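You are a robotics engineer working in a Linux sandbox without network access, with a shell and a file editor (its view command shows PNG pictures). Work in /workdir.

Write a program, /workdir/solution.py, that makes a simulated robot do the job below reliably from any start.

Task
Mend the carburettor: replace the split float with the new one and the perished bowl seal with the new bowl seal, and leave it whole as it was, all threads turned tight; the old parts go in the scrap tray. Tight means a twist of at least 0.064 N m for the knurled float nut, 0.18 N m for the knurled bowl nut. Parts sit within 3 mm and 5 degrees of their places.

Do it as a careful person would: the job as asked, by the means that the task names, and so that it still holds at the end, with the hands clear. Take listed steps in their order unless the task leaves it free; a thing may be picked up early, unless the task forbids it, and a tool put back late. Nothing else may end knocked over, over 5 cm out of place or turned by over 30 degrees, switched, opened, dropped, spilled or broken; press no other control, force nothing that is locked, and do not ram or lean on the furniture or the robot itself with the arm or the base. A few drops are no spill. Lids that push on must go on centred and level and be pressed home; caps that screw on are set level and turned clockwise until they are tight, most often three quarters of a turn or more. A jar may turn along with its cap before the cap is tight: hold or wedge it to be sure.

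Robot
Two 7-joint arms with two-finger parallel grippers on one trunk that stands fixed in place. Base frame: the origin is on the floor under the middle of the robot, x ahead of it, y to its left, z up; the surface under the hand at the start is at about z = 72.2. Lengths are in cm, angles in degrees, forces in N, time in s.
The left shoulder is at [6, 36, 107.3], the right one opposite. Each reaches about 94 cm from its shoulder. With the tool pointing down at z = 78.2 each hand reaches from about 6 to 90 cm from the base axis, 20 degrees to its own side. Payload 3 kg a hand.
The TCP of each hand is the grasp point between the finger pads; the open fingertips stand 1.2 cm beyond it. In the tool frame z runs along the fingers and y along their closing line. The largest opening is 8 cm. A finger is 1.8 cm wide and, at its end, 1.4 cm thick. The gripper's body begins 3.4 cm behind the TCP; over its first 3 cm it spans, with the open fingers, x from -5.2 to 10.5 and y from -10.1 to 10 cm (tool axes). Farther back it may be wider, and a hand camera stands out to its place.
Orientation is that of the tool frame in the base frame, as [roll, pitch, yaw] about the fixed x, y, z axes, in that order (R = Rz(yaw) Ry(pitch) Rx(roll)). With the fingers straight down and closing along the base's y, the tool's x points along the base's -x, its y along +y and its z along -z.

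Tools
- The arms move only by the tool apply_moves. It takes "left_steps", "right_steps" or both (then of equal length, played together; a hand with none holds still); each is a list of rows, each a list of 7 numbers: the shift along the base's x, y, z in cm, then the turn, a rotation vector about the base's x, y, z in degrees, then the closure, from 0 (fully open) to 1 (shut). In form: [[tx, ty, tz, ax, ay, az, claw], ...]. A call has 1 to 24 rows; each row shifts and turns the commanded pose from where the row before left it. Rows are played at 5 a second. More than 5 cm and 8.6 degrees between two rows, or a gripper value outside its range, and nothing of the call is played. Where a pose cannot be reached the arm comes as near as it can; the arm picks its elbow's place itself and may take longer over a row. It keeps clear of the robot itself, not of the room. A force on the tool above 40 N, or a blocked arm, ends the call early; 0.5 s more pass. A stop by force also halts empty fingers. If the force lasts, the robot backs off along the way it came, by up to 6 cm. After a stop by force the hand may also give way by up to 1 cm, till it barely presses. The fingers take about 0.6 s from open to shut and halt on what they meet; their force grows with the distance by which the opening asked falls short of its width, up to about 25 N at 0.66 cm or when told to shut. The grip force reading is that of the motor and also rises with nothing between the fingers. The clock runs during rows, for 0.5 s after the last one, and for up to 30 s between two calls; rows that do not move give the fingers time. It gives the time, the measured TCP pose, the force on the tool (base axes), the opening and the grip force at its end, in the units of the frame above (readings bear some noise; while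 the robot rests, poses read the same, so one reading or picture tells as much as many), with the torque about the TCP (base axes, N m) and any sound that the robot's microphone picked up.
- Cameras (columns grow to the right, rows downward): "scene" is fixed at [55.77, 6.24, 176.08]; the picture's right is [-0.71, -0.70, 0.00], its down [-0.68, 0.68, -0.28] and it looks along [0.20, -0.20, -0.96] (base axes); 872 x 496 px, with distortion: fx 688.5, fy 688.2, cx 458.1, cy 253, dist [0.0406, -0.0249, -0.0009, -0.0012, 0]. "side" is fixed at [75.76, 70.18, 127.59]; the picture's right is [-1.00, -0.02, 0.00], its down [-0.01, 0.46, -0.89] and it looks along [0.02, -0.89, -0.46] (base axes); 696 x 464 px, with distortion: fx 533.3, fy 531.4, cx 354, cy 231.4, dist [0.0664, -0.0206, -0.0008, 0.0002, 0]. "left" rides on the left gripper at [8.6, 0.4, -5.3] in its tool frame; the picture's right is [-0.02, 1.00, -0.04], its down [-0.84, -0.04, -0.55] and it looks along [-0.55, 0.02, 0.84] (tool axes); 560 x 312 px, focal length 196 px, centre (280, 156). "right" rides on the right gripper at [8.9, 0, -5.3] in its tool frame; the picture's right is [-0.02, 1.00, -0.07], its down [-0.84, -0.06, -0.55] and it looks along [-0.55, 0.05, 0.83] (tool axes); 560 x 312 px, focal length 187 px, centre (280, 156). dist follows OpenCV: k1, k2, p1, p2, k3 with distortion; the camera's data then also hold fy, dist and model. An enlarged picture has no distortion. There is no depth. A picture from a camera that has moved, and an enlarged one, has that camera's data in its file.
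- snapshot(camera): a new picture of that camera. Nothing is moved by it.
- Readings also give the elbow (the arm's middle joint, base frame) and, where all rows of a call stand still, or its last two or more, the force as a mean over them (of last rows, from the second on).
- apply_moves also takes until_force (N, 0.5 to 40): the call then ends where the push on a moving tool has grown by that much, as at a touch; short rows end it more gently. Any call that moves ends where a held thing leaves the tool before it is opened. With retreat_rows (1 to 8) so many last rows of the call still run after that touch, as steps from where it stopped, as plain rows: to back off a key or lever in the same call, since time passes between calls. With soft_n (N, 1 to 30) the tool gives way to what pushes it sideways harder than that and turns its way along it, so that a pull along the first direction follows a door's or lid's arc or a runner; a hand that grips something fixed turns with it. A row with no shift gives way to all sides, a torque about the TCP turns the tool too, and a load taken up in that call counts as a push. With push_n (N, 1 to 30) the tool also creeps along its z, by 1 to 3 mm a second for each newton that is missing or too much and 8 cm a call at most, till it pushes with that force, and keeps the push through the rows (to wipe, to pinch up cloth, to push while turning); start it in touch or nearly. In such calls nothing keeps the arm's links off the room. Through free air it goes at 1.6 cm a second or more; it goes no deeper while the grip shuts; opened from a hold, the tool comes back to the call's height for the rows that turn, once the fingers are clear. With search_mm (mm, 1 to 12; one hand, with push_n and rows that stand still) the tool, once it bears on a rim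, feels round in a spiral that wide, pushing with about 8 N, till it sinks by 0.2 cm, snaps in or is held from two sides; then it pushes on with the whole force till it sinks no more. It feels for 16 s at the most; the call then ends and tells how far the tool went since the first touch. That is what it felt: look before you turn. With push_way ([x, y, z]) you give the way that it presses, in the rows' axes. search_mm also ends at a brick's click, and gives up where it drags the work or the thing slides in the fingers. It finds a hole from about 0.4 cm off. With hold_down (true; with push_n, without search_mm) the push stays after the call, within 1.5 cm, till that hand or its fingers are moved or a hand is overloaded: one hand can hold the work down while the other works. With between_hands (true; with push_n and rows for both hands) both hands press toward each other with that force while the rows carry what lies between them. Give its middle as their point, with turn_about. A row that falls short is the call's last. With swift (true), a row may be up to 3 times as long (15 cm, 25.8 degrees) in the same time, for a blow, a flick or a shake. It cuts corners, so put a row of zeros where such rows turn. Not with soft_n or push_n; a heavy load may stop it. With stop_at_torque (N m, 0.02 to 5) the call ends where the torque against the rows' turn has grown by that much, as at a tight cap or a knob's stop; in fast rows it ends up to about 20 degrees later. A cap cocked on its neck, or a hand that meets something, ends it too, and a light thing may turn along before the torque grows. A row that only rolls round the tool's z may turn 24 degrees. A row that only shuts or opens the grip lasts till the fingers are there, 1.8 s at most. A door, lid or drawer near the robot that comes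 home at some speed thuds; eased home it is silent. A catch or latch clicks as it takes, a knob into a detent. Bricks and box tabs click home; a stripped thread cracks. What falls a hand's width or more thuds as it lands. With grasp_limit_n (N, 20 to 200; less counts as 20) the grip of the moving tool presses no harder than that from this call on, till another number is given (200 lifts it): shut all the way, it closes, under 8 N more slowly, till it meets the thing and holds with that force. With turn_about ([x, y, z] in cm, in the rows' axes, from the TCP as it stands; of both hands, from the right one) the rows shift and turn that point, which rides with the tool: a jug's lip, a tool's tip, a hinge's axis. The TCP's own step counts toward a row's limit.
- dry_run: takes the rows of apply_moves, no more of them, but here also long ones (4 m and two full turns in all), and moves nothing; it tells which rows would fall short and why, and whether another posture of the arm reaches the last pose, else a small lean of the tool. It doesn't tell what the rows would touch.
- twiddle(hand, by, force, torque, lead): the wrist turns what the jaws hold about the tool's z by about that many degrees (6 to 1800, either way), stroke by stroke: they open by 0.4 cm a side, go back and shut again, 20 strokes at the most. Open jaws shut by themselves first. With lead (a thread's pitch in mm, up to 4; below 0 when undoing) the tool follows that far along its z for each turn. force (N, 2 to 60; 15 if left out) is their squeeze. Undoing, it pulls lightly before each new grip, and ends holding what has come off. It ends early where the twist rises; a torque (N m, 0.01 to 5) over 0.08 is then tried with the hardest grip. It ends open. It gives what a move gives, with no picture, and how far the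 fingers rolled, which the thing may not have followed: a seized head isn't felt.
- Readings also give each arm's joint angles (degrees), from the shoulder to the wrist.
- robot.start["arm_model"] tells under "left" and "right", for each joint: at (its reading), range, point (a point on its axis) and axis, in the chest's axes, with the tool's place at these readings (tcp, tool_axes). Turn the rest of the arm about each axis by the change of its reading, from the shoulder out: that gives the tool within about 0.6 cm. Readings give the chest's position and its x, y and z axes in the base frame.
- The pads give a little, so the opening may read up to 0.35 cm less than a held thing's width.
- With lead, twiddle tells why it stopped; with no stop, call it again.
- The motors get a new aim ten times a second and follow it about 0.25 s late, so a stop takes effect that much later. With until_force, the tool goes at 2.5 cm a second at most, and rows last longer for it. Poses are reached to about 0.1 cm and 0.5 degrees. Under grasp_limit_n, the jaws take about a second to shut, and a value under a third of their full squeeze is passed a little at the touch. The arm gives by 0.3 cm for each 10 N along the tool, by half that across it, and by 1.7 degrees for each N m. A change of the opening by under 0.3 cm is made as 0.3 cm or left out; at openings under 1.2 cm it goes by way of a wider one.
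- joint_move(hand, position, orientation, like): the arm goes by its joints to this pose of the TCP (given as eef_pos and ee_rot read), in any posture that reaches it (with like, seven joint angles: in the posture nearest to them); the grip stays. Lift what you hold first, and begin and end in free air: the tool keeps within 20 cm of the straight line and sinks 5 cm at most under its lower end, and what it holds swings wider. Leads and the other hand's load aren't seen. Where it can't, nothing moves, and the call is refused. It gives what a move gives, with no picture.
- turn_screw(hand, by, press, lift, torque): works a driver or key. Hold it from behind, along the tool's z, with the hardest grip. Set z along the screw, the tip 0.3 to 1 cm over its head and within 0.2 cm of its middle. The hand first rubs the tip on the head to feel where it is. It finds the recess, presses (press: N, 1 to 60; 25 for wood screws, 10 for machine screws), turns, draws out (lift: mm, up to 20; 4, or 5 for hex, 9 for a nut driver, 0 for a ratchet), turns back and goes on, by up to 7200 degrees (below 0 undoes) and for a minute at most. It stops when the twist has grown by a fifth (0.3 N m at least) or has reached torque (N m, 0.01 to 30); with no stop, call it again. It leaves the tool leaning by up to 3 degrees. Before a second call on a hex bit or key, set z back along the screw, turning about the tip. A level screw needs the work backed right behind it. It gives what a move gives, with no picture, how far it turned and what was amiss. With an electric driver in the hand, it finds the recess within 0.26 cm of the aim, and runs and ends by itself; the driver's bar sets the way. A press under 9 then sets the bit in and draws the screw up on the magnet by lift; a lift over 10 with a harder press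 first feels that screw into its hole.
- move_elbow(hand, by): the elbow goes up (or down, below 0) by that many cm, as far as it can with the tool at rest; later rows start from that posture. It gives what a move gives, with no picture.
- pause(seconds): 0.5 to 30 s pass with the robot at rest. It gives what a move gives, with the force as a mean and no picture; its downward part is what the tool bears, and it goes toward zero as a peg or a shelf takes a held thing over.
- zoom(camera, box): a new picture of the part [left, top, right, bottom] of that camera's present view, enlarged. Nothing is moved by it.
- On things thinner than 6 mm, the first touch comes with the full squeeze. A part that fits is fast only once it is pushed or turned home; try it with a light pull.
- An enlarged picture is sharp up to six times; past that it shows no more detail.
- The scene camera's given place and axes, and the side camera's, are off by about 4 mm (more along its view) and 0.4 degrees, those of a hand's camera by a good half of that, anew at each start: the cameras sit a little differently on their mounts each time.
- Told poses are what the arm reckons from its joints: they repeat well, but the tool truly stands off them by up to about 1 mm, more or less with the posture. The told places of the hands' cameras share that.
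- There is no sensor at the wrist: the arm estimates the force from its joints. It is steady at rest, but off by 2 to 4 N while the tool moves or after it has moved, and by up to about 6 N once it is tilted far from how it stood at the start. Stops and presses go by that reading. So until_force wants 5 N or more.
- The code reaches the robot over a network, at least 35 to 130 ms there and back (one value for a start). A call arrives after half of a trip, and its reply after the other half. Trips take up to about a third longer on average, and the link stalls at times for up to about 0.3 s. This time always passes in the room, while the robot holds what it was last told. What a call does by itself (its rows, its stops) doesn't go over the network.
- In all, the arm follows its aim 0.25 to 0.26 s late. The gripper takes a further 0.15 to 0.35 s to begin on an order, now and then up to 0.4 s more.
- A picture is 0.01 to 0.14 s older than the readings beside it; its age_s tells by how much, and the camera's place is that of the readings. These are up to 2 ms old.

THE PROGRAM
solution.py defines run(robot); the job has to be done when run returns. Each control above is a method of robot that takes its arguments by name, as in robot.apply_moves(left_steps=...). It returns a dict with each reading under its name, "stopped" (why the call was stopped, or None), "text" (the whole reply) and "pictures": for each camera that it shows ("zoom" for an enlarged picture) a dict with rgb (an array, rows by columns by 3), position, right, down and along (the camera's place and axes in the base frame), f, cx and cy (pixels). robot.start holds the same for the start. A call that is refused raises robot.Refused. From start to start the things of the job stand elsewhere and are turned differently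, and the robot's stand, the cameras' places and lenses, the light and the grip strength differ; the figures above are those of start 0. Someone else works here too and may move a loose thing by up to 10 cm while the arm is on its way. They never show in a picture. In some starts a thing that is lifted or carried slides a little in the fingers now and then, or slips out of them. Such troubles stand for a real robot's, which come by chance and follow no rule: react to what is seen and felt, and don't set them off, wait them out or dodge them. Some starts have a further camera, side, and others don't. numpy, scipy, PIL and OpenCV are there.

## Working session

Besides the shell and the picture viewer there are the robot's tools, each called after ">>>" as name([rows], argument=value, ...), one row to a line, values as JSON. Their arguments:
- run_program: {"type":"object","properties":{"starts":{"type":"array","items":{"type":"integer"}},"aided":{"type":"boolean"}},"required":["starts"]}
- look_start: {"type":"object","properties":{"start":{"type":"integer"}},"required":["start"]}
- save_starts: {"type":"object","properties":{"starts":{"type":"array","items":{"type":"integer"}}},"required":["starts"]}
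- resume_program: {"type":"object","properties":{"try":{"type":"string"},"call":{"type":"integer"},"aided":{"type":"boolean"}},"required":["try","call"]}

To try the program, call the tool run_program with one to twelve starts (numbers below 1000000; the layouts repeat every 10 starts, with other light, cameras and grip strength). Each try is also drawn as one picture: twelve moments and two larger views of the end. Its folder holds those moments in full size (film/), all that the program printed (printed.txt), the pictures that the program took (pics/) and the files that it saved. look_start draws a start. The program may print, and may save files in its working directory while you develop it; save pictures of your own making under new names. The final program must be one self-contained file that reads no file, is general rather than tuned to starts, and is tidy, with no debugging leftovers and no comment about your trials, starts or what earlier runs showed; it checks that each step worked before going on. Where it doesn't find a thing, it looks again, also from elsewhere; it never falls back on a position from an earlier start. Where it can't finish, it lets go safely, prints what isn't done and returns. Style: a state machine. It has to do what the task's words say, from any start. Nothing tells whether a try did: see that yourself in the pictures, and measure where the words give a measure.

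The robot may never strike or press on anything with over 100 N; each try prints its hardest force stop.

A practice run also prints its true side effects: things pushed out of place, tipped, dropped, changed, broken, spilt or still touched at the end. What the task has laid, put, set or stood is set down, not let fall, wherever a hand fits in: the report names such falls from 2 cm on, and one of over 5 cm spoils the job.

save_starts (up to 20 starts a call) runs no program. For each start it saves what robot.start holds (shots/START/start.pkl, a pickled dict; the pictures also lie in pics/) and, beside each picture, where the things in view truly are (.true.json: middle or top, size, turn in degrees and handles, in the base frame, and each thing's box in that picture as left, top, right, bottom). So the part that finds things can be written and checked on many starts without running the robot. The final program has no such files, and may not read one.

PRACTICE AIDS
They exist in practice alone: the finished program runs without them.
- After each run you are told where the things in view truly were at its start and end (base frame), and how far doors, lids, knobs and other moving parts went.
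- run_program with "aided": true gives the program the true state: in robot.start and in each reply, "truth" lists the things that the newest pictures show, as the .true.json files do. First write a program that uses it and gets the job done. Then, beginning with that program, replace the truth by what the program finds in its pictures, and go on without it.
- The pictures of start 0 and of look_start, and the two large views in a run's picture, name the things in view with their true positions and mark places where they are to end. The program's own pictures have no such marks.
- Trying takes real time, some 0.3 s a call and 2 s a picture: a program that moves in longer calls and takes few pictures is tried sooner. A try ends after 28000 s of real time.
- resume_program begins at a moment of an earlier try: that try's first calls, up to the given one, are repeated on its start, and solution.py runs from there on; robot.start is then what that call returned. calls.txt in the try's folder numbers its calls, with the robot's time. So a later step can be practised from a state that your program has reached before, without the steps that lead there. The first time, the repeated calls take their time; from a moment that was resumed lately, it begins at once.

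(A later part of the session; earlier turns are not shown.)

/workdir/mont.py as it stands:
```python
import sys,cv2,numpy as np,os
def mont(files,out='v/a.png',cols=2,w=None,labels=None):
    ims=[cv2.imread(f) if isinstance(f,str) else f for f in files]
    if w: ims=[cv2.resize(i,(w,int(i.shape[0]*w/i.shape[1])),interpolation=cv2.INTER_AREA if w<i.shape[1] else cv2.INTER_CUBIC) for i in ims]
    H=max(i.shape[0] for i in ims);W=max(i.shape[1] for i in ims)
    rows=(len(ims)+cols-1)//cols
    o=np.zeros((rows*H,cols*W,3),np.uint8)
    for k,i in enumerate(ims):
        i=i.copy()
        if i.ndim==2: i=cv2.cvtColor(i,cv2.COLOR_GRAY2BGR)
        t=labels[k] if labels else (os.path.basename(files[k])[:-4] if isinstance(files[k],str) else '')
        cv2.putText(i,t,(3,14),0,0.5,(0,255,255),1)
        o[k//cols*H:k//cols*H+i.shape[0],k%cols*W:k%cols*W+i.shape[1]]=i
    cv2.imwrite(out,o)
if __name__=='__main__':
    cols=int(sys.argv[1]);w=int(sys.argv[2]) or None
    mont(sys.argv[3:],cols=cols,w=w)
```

View /workdir/v/a.png

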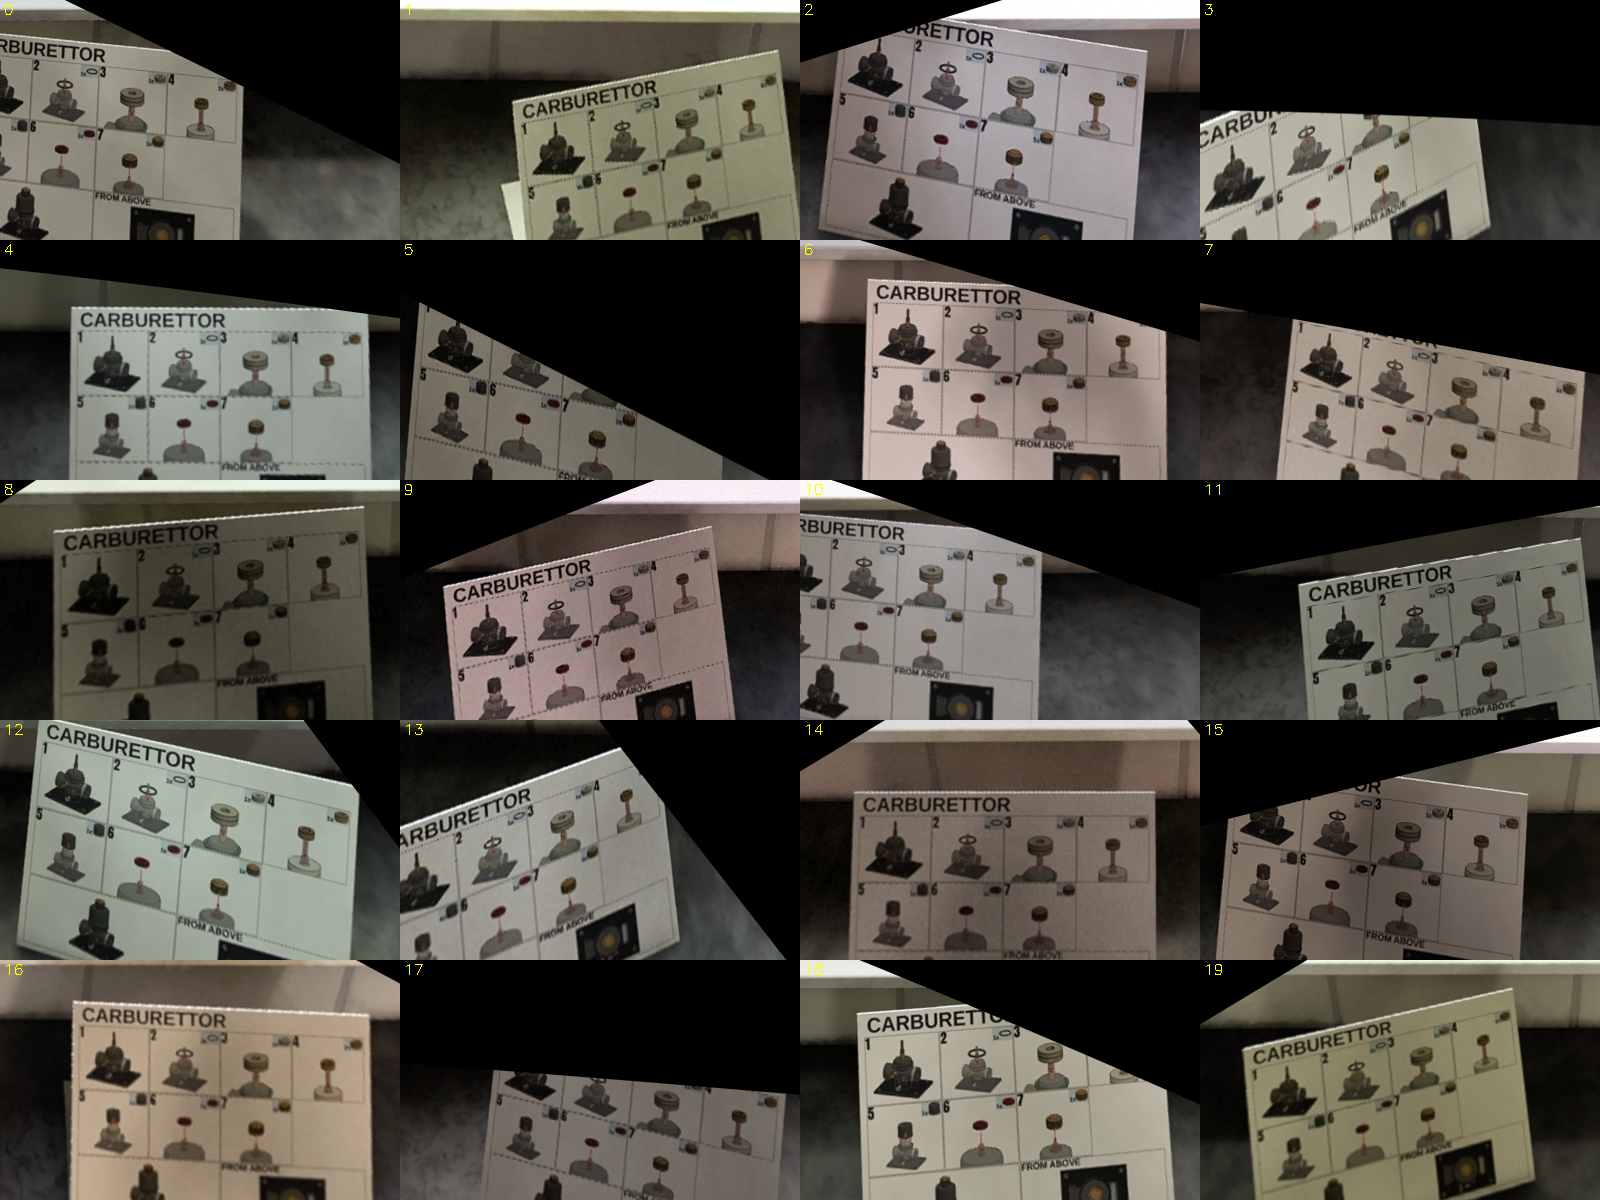

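View /workdir/v/b.png

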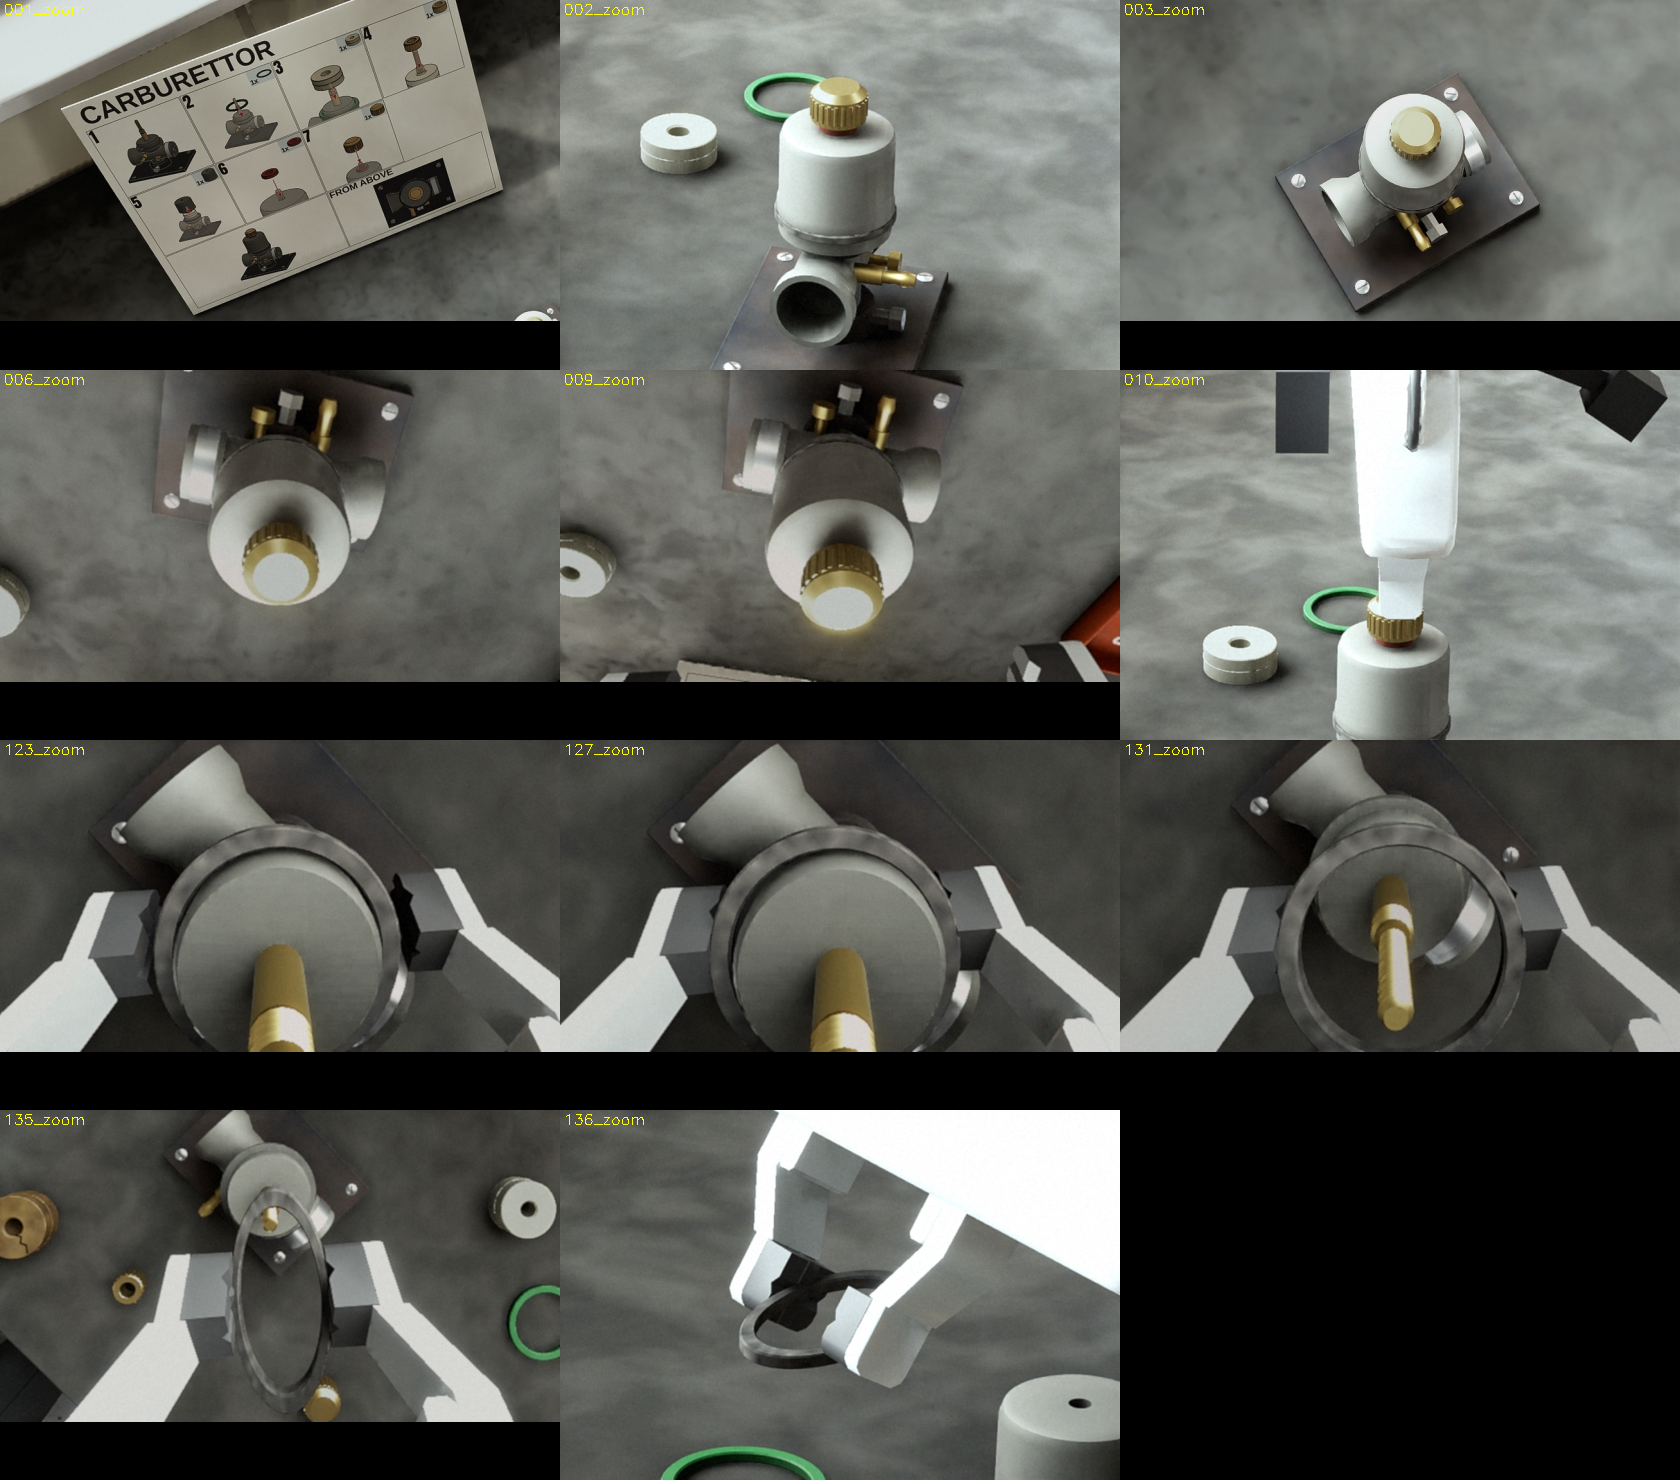

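```bash
mkdir -p /workdir/src && cd /workdir && cat > src/a_head.py <<'EOF'
"""Mend the carburettor: strip it, scrap the split float and the perished seal, and build it up with the new ones.

The cameras find the things; the carburettor's axis, its size and all heights are then taken by touch.
Lengths are in cm, angles in degrees, forces in N and torques in N m.
"""
from dataclasses import dataclass

import cv2
import numpy as np
from scipy.spatial.transform import Rotation

UP = np.array([0.0, 0.0, 1.0])

# The gripper, from its TCP.
TIP = 1.22
PALM = 3.4
FULL_OPENING = 8.0

# The carburettor at its nominal size; heights are over the table.
ROUGH_TABLE = 72.2
SIZES = (0.94, 1.0, 1.06, 1.12, 1.18)
SPIGOT_TOP = 7.15
STUD_TOP = 11.85
PLATE_TOP = 0.5
PLATE_SCREWS = np.array([[3.2, 4.4], [-3.2, 4.4], [-3.2, -4.4], [3.2, -4.4]])
PLATE_RADIUS = 7.0
THREAD_TURNS = 7.0


@dataclass(eq=False)
class Part:
    """A round part. seat is the height of its underside when it is fitted, rims the radii seen on its top."""
    name: str
    colour: str
    radius: float
    height: float
    seat: float
    rims: tuple
    pitch: float = 0.0
    place: str = "carburettor"
    at: np.ndarray = None

    def resize(self, factor):
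        self.radius *= factor
        self.height *= factor
        self.seat *= factor
        self.pitch *= factor
        self.rims = tuple(rim * factor for rim in self.rims)

    @property
    def top(self):
        return self.seat + self.height

    @property
    def is_ring(self):
        return self.height < 0.2 * self.radius


class Trouble(Exception):
    """A step did not work."""


def point(xy, z):
    return np.array([xy[0], xy[1], z], float)


def direction(angle):
    return np.array([np.cos(np.radians(angle)), np.sin(np.radians(angle))])


def bearing(vector):
    return np.degrees(np.arctan2(vector[1], vector[0]))


def turned(vectors, angle):
    """Level vectors, turned about the vertical."""
    return np.asarray(vectors, float) @ np.array([direction(angle), direction(angle + 90)])


def distance(a, b):
    """Level distance between points."""
    return np.linalg.norm(np.asarray(a)[..., :2] - np.asarray(b)[..., :2], axis=-1)


EOF
cat > src/b_vision.py <<'EOF'
# ---------------------------------------------------------------- seeing

class View:
    """A picture with its camera's data."""

    def __init__(self, picture):
        self.rgb = np.asarray(picture["rgb"], np.float32)
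        self.origin = np.array(picture["position"], float)
        self.axes = np.array([picture["right"], picture["down"], picture["along"]], float)
        self.focal = np.array([picture["f"], picture.get("fy", picture["f"])], float)
        self.centre = np.array([picture["cx"], picture["cy"]], float)
        self.dist = np.zeros(5) if picture.get("dist") is None else picture["dist"]
        self.size = np.array(self.rgb.shape[1::-1])

    def project(self, points):
        local = (np.asarray(points, float) - self.origin) @ self.axes.T
        depth = np.maximum(local[..., 2], 0.1)
        x, y = local[..., 0] / depth, local[..., 1] / depth
        k1, k2, p1, p2, k3 = self.dist
        r2 = np.minimum(x * x + y * y, 1.5)
        gain = 1 + r2 * (k1 + r2 * (k2 + r2 * k3))
        bent = [x * gain + 2 * p1 * x * y + p2 * (r2 + 2 * x * x), y * gain + p1 * (r2 + 2 * y * y) + 2 * p2 * x * y]
        return np.stack(bent, -1) * self.focal + self.centre

    def pixels_per_cm(self, spot):
        return self.focal[0] / max((spot - self.origin) @ self.axes[2], 1.0)

    def box_around(self, spot, half):
        """The part of the picture, in its own proportions, that shows so many cm above and below a spot."""
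        span = self.size * np.clip(2 * half * self.pixels_per_cm(spot) / self.size[1], 1 / 6, 1)
        corner = np.clip(self.project(spot) - span / 2, 0, self.size - span)
        return [int(value) for value in (*corner, *(corner + span))]


class Plan:
    """A view redrawn as a square map of a level plane."""

    def __init__(self, view, middle, half, step):
        self.step = step
        ticks = np.arange(-round(half / step), round(half / step) + 1) * step
        self.xy = np.stack(np.meshgrid(middle[0] + ticks, middle[1] + ticks), -1)
        pixels = view.project(np.dstack([self.xy, np.full(self.xy.shape[:2], middle[2])])) - 0.5
        self.seen = np.all((pixels >= 0) & (pixels <= view.size - 1), -1)
        smooth = cv2.GaussianBlur(view.rgb, (0, 0), max(0.5, 0.4 * step * view.pixels_per_cm(middle)))
        rgb = cv2.remap(smooth, pixels.astype(np.float32), None, cv2.INTER_LINEAR, borderMode=cv2.BORDER_REPLICATE)
        self.log = np.log(rgb + 12)
        whole = np.log(view.rgb[::4, ::4] + 12)
        self.red, self.blue = (self.log[..., i] - self.log[..., 1] - np.median(whole[..., i] - whole[..., 1])
                               for i in (0, 2))
        self.light = self.log.mean(-1)
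        gx, gy = (cv2.Sobel(self.log, cv2.CV_32F, dx, 1 - dx, scale=1 / 8) for dx in (1, 0))
        xx, yy, xy = (gx * gx).mean(-1), (gy * gy).mean(-1), (gx * gy).mean(-1)
        self.edge = np.sqrt(xx + yy)
        weight = 1 / (xx + yy + max(0.02, 2.5 * np.median(self.edge)) ** 2)
        self.grain = ((xx - yy) * weight, 2 * xy * weight)

    def tint(self, colour):
        """How surely, from 0 to 1, each cell has that colour."""
        margin = {"green": lambda: np.minimum(-self.red - 0.12, 0.05 - self.blue),
                  "red": lambda: np.minimum(self.red - 0.15, self.red + 0.9 * self.blue),
                  "brass": lambda: np.minimum(self.red - self.blue - 0.12, 0.05 - self.blue - 0.5 * abs(self.red)),
                  "grey": lambda: 0.27 - np.hypot(self.red, self.blue)}[colour]()
        return np.clip(margin / 0.12, 0, 1).astype(np.float32) * self.seen

    def _polar(self, radius):
        count = int(radius / self.step) + 3
        x, y = np.meshgrid(*[np.arange(-count, count + 1) * self.step] * 2)
        return np.hypot(x, y), np.arctan2(y, x)

    def circles(self, radius):
        """How well, up to 1, a circle of that radius round each cell follows edges."""
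        r, angle = self._polar(radius)
        band = np.exp(-0.5 * ((r - radius) / (0.6 * self.step)) ** 2)
        return sum(cv2.filter2D(grain * self.seen, -1, band * wave(2 * angle) / band.sum(), borderType=cv2.BORDER_CONSTANT)
                   for grain, wave in zip(self.grain, (np.cos, np.sin)))

    def mean_around(self, values, inner, outer):
        r, _ = self._polar(outer)
        band = ((r >= inner) & (r <= outer)).astype(np.float32)
        return cv2.filter2D(values, -1, band / band.sum())

    def at(self, values, xy):
        cell = np.clip(np.round((xy - self.xy[0, 0]) / self.step).astype(int), 0, len(self.xy) - 1)
        return values[cell[..., 1], cell[..., 0]]

    def best(self, scores):
        cell = np.unravel_index(np.argmax(scores), scores.shape)
        return float(scores[cell]), self.xy[cell].copy()


def match_part(view, part, around, floor, half, step, size=1.0):
    """A plan of the surroundings, and how much each of its cells looks like the middle of the part lying on floor."""
    plan = Plan(view, point(around, floor + part.height * size), half + part.radius * size, step)
    rims = [rim * size for rim in part.rims]
    outline = np.average([plan.circles(rim) for rim in rims], 0, np.sqrt(rims))
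    colour = plan.mean_around(plan.tint(part.colour), rims[-1], rims[0])
    return plan, outline * np.clip(colour / 0.6, 0, 1) * (distance(plan.xy, around) <= half)


def match_carburettor(view, bowl, nut, around, half, step):
    """The score, place and size of the best likeness of a grey bowl under a brass nut."""
    found = []
    for size in SIZES:
        lower, upper = (Plan(view, point(around, ROUGH_TABLE + z * size), half + 4, step)
                        for z in (bowl.top - 0.2, nut.top - 0.4))
        shape = (lower.circles(bowl.radius * size) + upper.circles(nut.radius * size)) / 2
        brass = upper.mean_around(upper.tint("brass"), 0.6 * nut.radius * size, nut.radius * size)
        grey = lower.mean_around(lower.tint("grey"), 0.7 * bowl.radius * size, bowl.radius * size)
        scores = shape * np.clip(brass / 0.5, 0, 1) * np.clip(grey / 0.6, 0, 1) * within_reach(lower.xy, 82)
        found.append((*lower.best(scores * (distance(lower.xy, around) <= half)), size))
    return max(found, key=lambda item: item[0])


def match_plate(views, axis, table, size):
    """The score and the bearing of the carburettor's front, the side toward the robot, from its plate's screws."""
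    angles = np.arange(90, 270, 1.0)
    scores = np.zeros(len(angles))
    for view in views:
        plan = Plan(view, point(axis, table + PLATE_TOP * size), 8 * size, 0.1)
        spots = plan.mean_around(plan.light, 0, 0.3 * size) - plan.mean_around(plan.light, 0.5 * size, 0.8 * size)
        spots = cv2.GaussianBlur(cv2.dilate(np.clip(spots, 0, 0.6), np.ones((5, 5))), (0, 0), 2)
        scores += [plan.at(spots, axis + turned(PLATE_SCREWS * size, angle)).mean() for angle in angles]
    return scores.max() / len(views), angles[scores.argmax()]


def match_tray(view, around, table, half):
    """The middle of the red tray, the bearing of its long side and its two lengths, or None."""
    plan = Plan(view, point(around, table + 2), half, 0.25)
    mask = cv2.morphologyEx((plan.tint("red") > 0.9).astype(np.uint8), cv2.MORPH_OPEN, np.ones((3, 3)))
    outlines = cv2.findContours(mask, cv2.RETR_EXTERNAL, cv2.CHAIN_APPROX_SIMPLE)[0]
    for outline in sorted(outlines, key=cv2.contourArea, reverse=True):
        middle, sides, angle = cv2.minAreaRect(outline)
        length, width = max(sides) * plan.step, min(sides) * plan.step
        middle = plan.xy[0, 0] + np.array(middle) * plan.step
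        filled = cv2.contourArea(outline) > 0.6 * sides[0] * sides[1]
        if 13 < length < 23 and 8 < width < 16 and filled and within_reach(middle, 97):
            return middle, angle + 90 * (sides[0] < sides[1]), length, width
    return None


def within_reach(xy, limit):
    return np.minimum(distance(xy, (6, 36)), distance(xy, (6, -36))) <= limit


EOF
cat > t_scene.py <<'EOF'
import pickle, json, glob, sys, time
exec(open('src/a_head.py').read()+open('src/b_vision.py').read())
from mont import mont
bowl=Part('bowl','grey',2.55,3.9,6.55,(2.45,0.36)); nut=Part('nut','brass',1.18,1.5,10.88,(1.15,0.85))
fl=Part('f','grey',1.95,1.5,7.17,(1.93,0.55)); seal=Part('s','green',2.66,0.38,6.2,(2.66,2.22))
ims=[]
for n in range(int(sys.argv[1]),int(sys.argv[2])):
    st = pickle.load(open(f'shots/{n}/start.pkl','rb'))
    T={}
    for f in glob.glob(f'shots/{n}/pics/*.true.json'):
        for o in json.load(open(f))['things']: T[o['name']]=o
    v=View(st['pictures']['scene']); t=time.time()
    s,c,k=match_carburettor(v,bowl,nut,(72,0),42,0.2)
    out=f"{n} carb {s:.2f} {distance(c,T['float bowl']['centre']):.1f} k{k}/{T['float bowl']['size'][0]/5.1:.2f}"
    for p,nm in ((fl,'new float'),(seal,'new bowl seal')):
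        if nm not in T: continue
        pl,sc=match_part(v,p,(72,0),72.2,50,0.15,T['float bowl']['size'][0]/5.1)
        sc=sc*within_reach(pl.xy,88)
        s,q=pl.best(sc); s2,q2=pl.best(sc*(distance(pl.xy,q)>3))
        out+=f" | {nm} {s:.2f} err {distance(q,T[nm]['centre']):.1f} 2nd {s2:.2f}"
    tr=match_tray(v,(72,0),72.2,65)
    out+=f" | tray {None if tr is None else (round(float(distance(tr[0],T['carb scrap']['top'])),1), round((tr[1]-T['carb scrap']['yaw']+90)%180-90), round(tr[2],1), round(tr[3],1))} {T['carb scrap']['size']}" if 'carb scrap' in T else str(tr)
    tz=T['new bowl seal']['foot_top_z'][0]; k=T['float bowl']['size'][0]/5.1
    s,a=match_plate([v],c,tz,k)
    print(out, f"plate {s:.2f} {a-(T['float bowl']['yaw']+270):.0f}", round(time.time()-t,1))
pic=json.load(open('runs/002_start0/pics/003_zoom.json')); pic['rgb']=cv2.imread('runs/002_start0/pics/003_zoom.png')[...,::-1]
pl=Plan(View(pic),point((71.2,-14.6),72.75),8,0.03)
sp=pl.mean_around(pl.light,0,0.3)-pl.mean_around(pl.light,0.5,0.8)
for i in range(5):
    s,q=pl.best(sp); sp=sp*(distance(pl.xy,q)>1); print(round(s,2), turned(q-(71.2,-14.6),-165).round(2))
EOF
python3 t_scene.py 0 20
```

```text
0 carb 0.60 1.0 k0.94/1.00 | new float 0.95 err 0.8 2nd 0.49 | new bowl seal 0.91 err 1.0 2nd 0.03 | tray (0.7, 0, 16.1, 11.3) [15.2, 9.9] plate 0.41 0 2.4
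1 carb 0.40 0.8 k0.94/1.04 | new float 0.92 err 0.8 2nd 0.47 | new bowl seal 0.84 err 0.6 2nd 0.03 | tray None [17.1, 9.7] plate 0.40 -1 2.3
2 carb 0.62 1.1 k1.0/1.06 | new float 0.96 err 1.3 2nd 0.51 | new bowl seal 0.90 err 1.4 2nd 0.03 | tray (1.5, 1, 17.0, 11.9) [15.8, 10.1] plate 0.42 1 2.2
3 carb 0.60 0.8 k1.12/1.12 | new float 0.90 err 0.7 2nd 0.62 | new bowl seal 0.95 err 0.8 2nd 0.03 | tray (0.5, 0, 19.0, 11.3) [17.7, 9.9] plate 0.41 -1 2.2
4 carb 0.56 0.4 k1.0/1.06 | new float 0.96 err 0.2 2nd 0.55 | new bowl seal 0.95 err 0.2 2nd 0.02 | tray (0.1, 0, 16.8, 12.8) [15.8, 11.1] plate 0.41 1 2.0
5 carb 0.61 0.2 k1.0/1.06 | new float 0.89 err 0.1 2nd 0.50 | new bowl seal 0.93 err 0.0 2nd 0.03 | tray (0.2, 0, 18.8, 11.3) [17.7, 10.1] plate 0.41 0 2.2
6 carb 0.69 1.2 k1.06/1.10 | new float 0.96 err 1.1 2nd 0.59 | new bowl seal 0.91 err 1.2 2nd 0.05 | tray (1.1, 1, 17.4, 12.8) [16.1, 10.9] plate 0.44 -1 2.1
7 carb 0.45 18.9 k1.0/1.12 | new float 0.89 err 1.0 2nd 0.48 | new bowl seal 0.94 err 1.1 2nd 0.04 | tray (0.5, 1, 17.9, 11.9) [16.7, 10.3] plate 0.28 66 2.1
8 carb 0.54 0.9 k1.0/1.06 | new float 0.97 err 1.0 2nd 0.51 | new bowl seal 0.91 err 0.9 2nd 0.02 | tray (1.6, 0, 17.3, 12.0) [15.6, 10.5] plate 0.41 -1 2.1
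9 carb 0.66 1.1 k1.0/1.06 | new float 0.95 err 1.4 2nd 0.47 | new bowl seal 0.92 err 1.3 2nd 0.03 | tray (1.7, 0, 18.0, 11.2) [16.9, 10.1] plate 0.43 0 2.2
10 carb 0.53 0.9 k0.94/1.00 | new float 0.95 err 0.6 2nd 0.52 | new bowl seal 0.93 err 0.7 2nd 0.04 | tray (0.5, 0, 16.1, 11.5) [15.2, 9.9] plate 0.33 0 2.0
11 carb 0.57 0.2 k0.94/1.04 | new float 0.53 err 9.5 2nd 0.51 | new bowl seal 0.93 err 0.8 2nd 0.03 | tray (0.7, -1, 18.2, 10.8) [17.1, 9.7] plate 0.43 -1 1.9
12 carb 0.61 0.4 k1.0/1.06 | new float 0.95 err 0.1 2nd 0.52 | new bowl seal 0.93 err 0.2 2nd 0.03 | tray (0.2, 0, 16.7, 11.3) [15.8, 10.1] plate 0.39 0 2.0
13 carb 0.50 1.3 k1.12/1.12 | new float 0.90 err 1.4 2nd 0.53 | new bowl seal 0.92 err 1.4 2nd 0.03 | tray (1.6, 0, 19.1, 11.2) [17.7, 9.9] plate 0.45 -1 2.3
14 carb 0.42 0.3 k1.0/1.06 | new float 0.92 err 0.1 2nd 0.52 | new bowl seal 0.90 err 0.1 2nd 0.02 | tray (0.3, 0, 17.3, 12.8) [15.8, 11.1] plate 0.35 1 2.1
15 carb 0.63 1.1 k1.0/1.06 | new float 0.94 err 1.1 2nd 0.54 | new bowl seal 0.95 err 1.3 2nd 0.03 | tray (1.6, 0, 18.7, 11.7) [17.7, 10.1] plate 0.45 -1 2.1
16 carb 0.44 1.6 k1.06/1.10 | new float 0.94 err 1.8 2nd 0.55 | new bowl seal 0.89 err 1.7 2nd 0.04 | tray (1.3, 0, 17.1, 12.5) [16.1, 10.9] plate 0.40 1 2.0
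17 carb 0.63 2.1 k1.06/1.12 | new float 0.92 err 1.9 2nd 0.50 | new bowl seal 0.87 err 2.1 2nd 0.04 | tray (1.7, 1, 17.7, 11.7) [16.7, 10.3] plate 0.32 -1 1.9
18 carb 0.68 0.6 k1.0/1.06 | new float 0.96 err 0.9 2nd 0.54 | new bowl seal 0.95 err 0.9 2nd 0.03 | tray (1.0, 0, 16.7, 11.8) [15.6, 10.5] plate 0.41 1 2.0
19 carb 0.60 1.4 k1.0/1.06 | new float 0.97 err 1.3 2nd 0.58 | new bowl seal 0.93 err 1.3 2nd 0.02 | tray (1.1, 0, 18.8, 11.8) [16.9, 10.1] plate 0.40 0 2.0
1.34 [2.52 1.14]
1.31 [ 2.61 -0.01]
0.9 [ 1.59 -0.04]
0.85 [1.71 2.66]
0.82 [ 3.05 -3.97]
```

```bash
cd /workdir && python3 - <<'EOF'
import pickle, json, glob, sys, time
exec(open('src/a_head.py').read()+open('src/b_vision.py').read())
from mont import mont
pic=json.load(open('runs/002_start0/pics/003_zoom.json')); pic['rgb']=cv2.imread('runs/002_start0/pics/003_zoom.png')[...,::-1]
pl=Plan(View(pic),point((71.2,-14.6),72.75),8,0.03)
sp=pl.mean_around(pl.light,0,0.3)-pl.mean_around(pl.light,0.5,0.8)
sp*=distance(pl.xy,(71.2,-14.6))>4
for i in range(6):
    s,q=pl.best(sp); sp=sp*(distance(pl.xy,q)>1); print(round(s,2), turned(q-(71.2,-14.6),-165).round(2))
ims=[(np.exp(pl.log)-12).clip(0,255).astype(np.uint8)[...,::-1]]
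for n,c in ((7,(72.6,-8.5)),(1,(74.6,-3.4))):
    st = pickle.load(open(f'shots/{n}/start.pkl','rb'))
    pl=Plan(View(st['pictures']['scene']),point(c,85),8,0.03)
    ims.append((np.exp(pl.log)-12).clip(0,255).astype(np.uint8)[...,::-1])
mont(ims,cols=3,w=400)
EOF
```

```text
0.82 [ 3.05 -3.97]
0.69 [3.   5.62]
0.6 [-3.66 -3.96]
0.58 [-3.71  5.62]
0.52 [-0.18  4.95]
0.43 [3.73 4.63]
```

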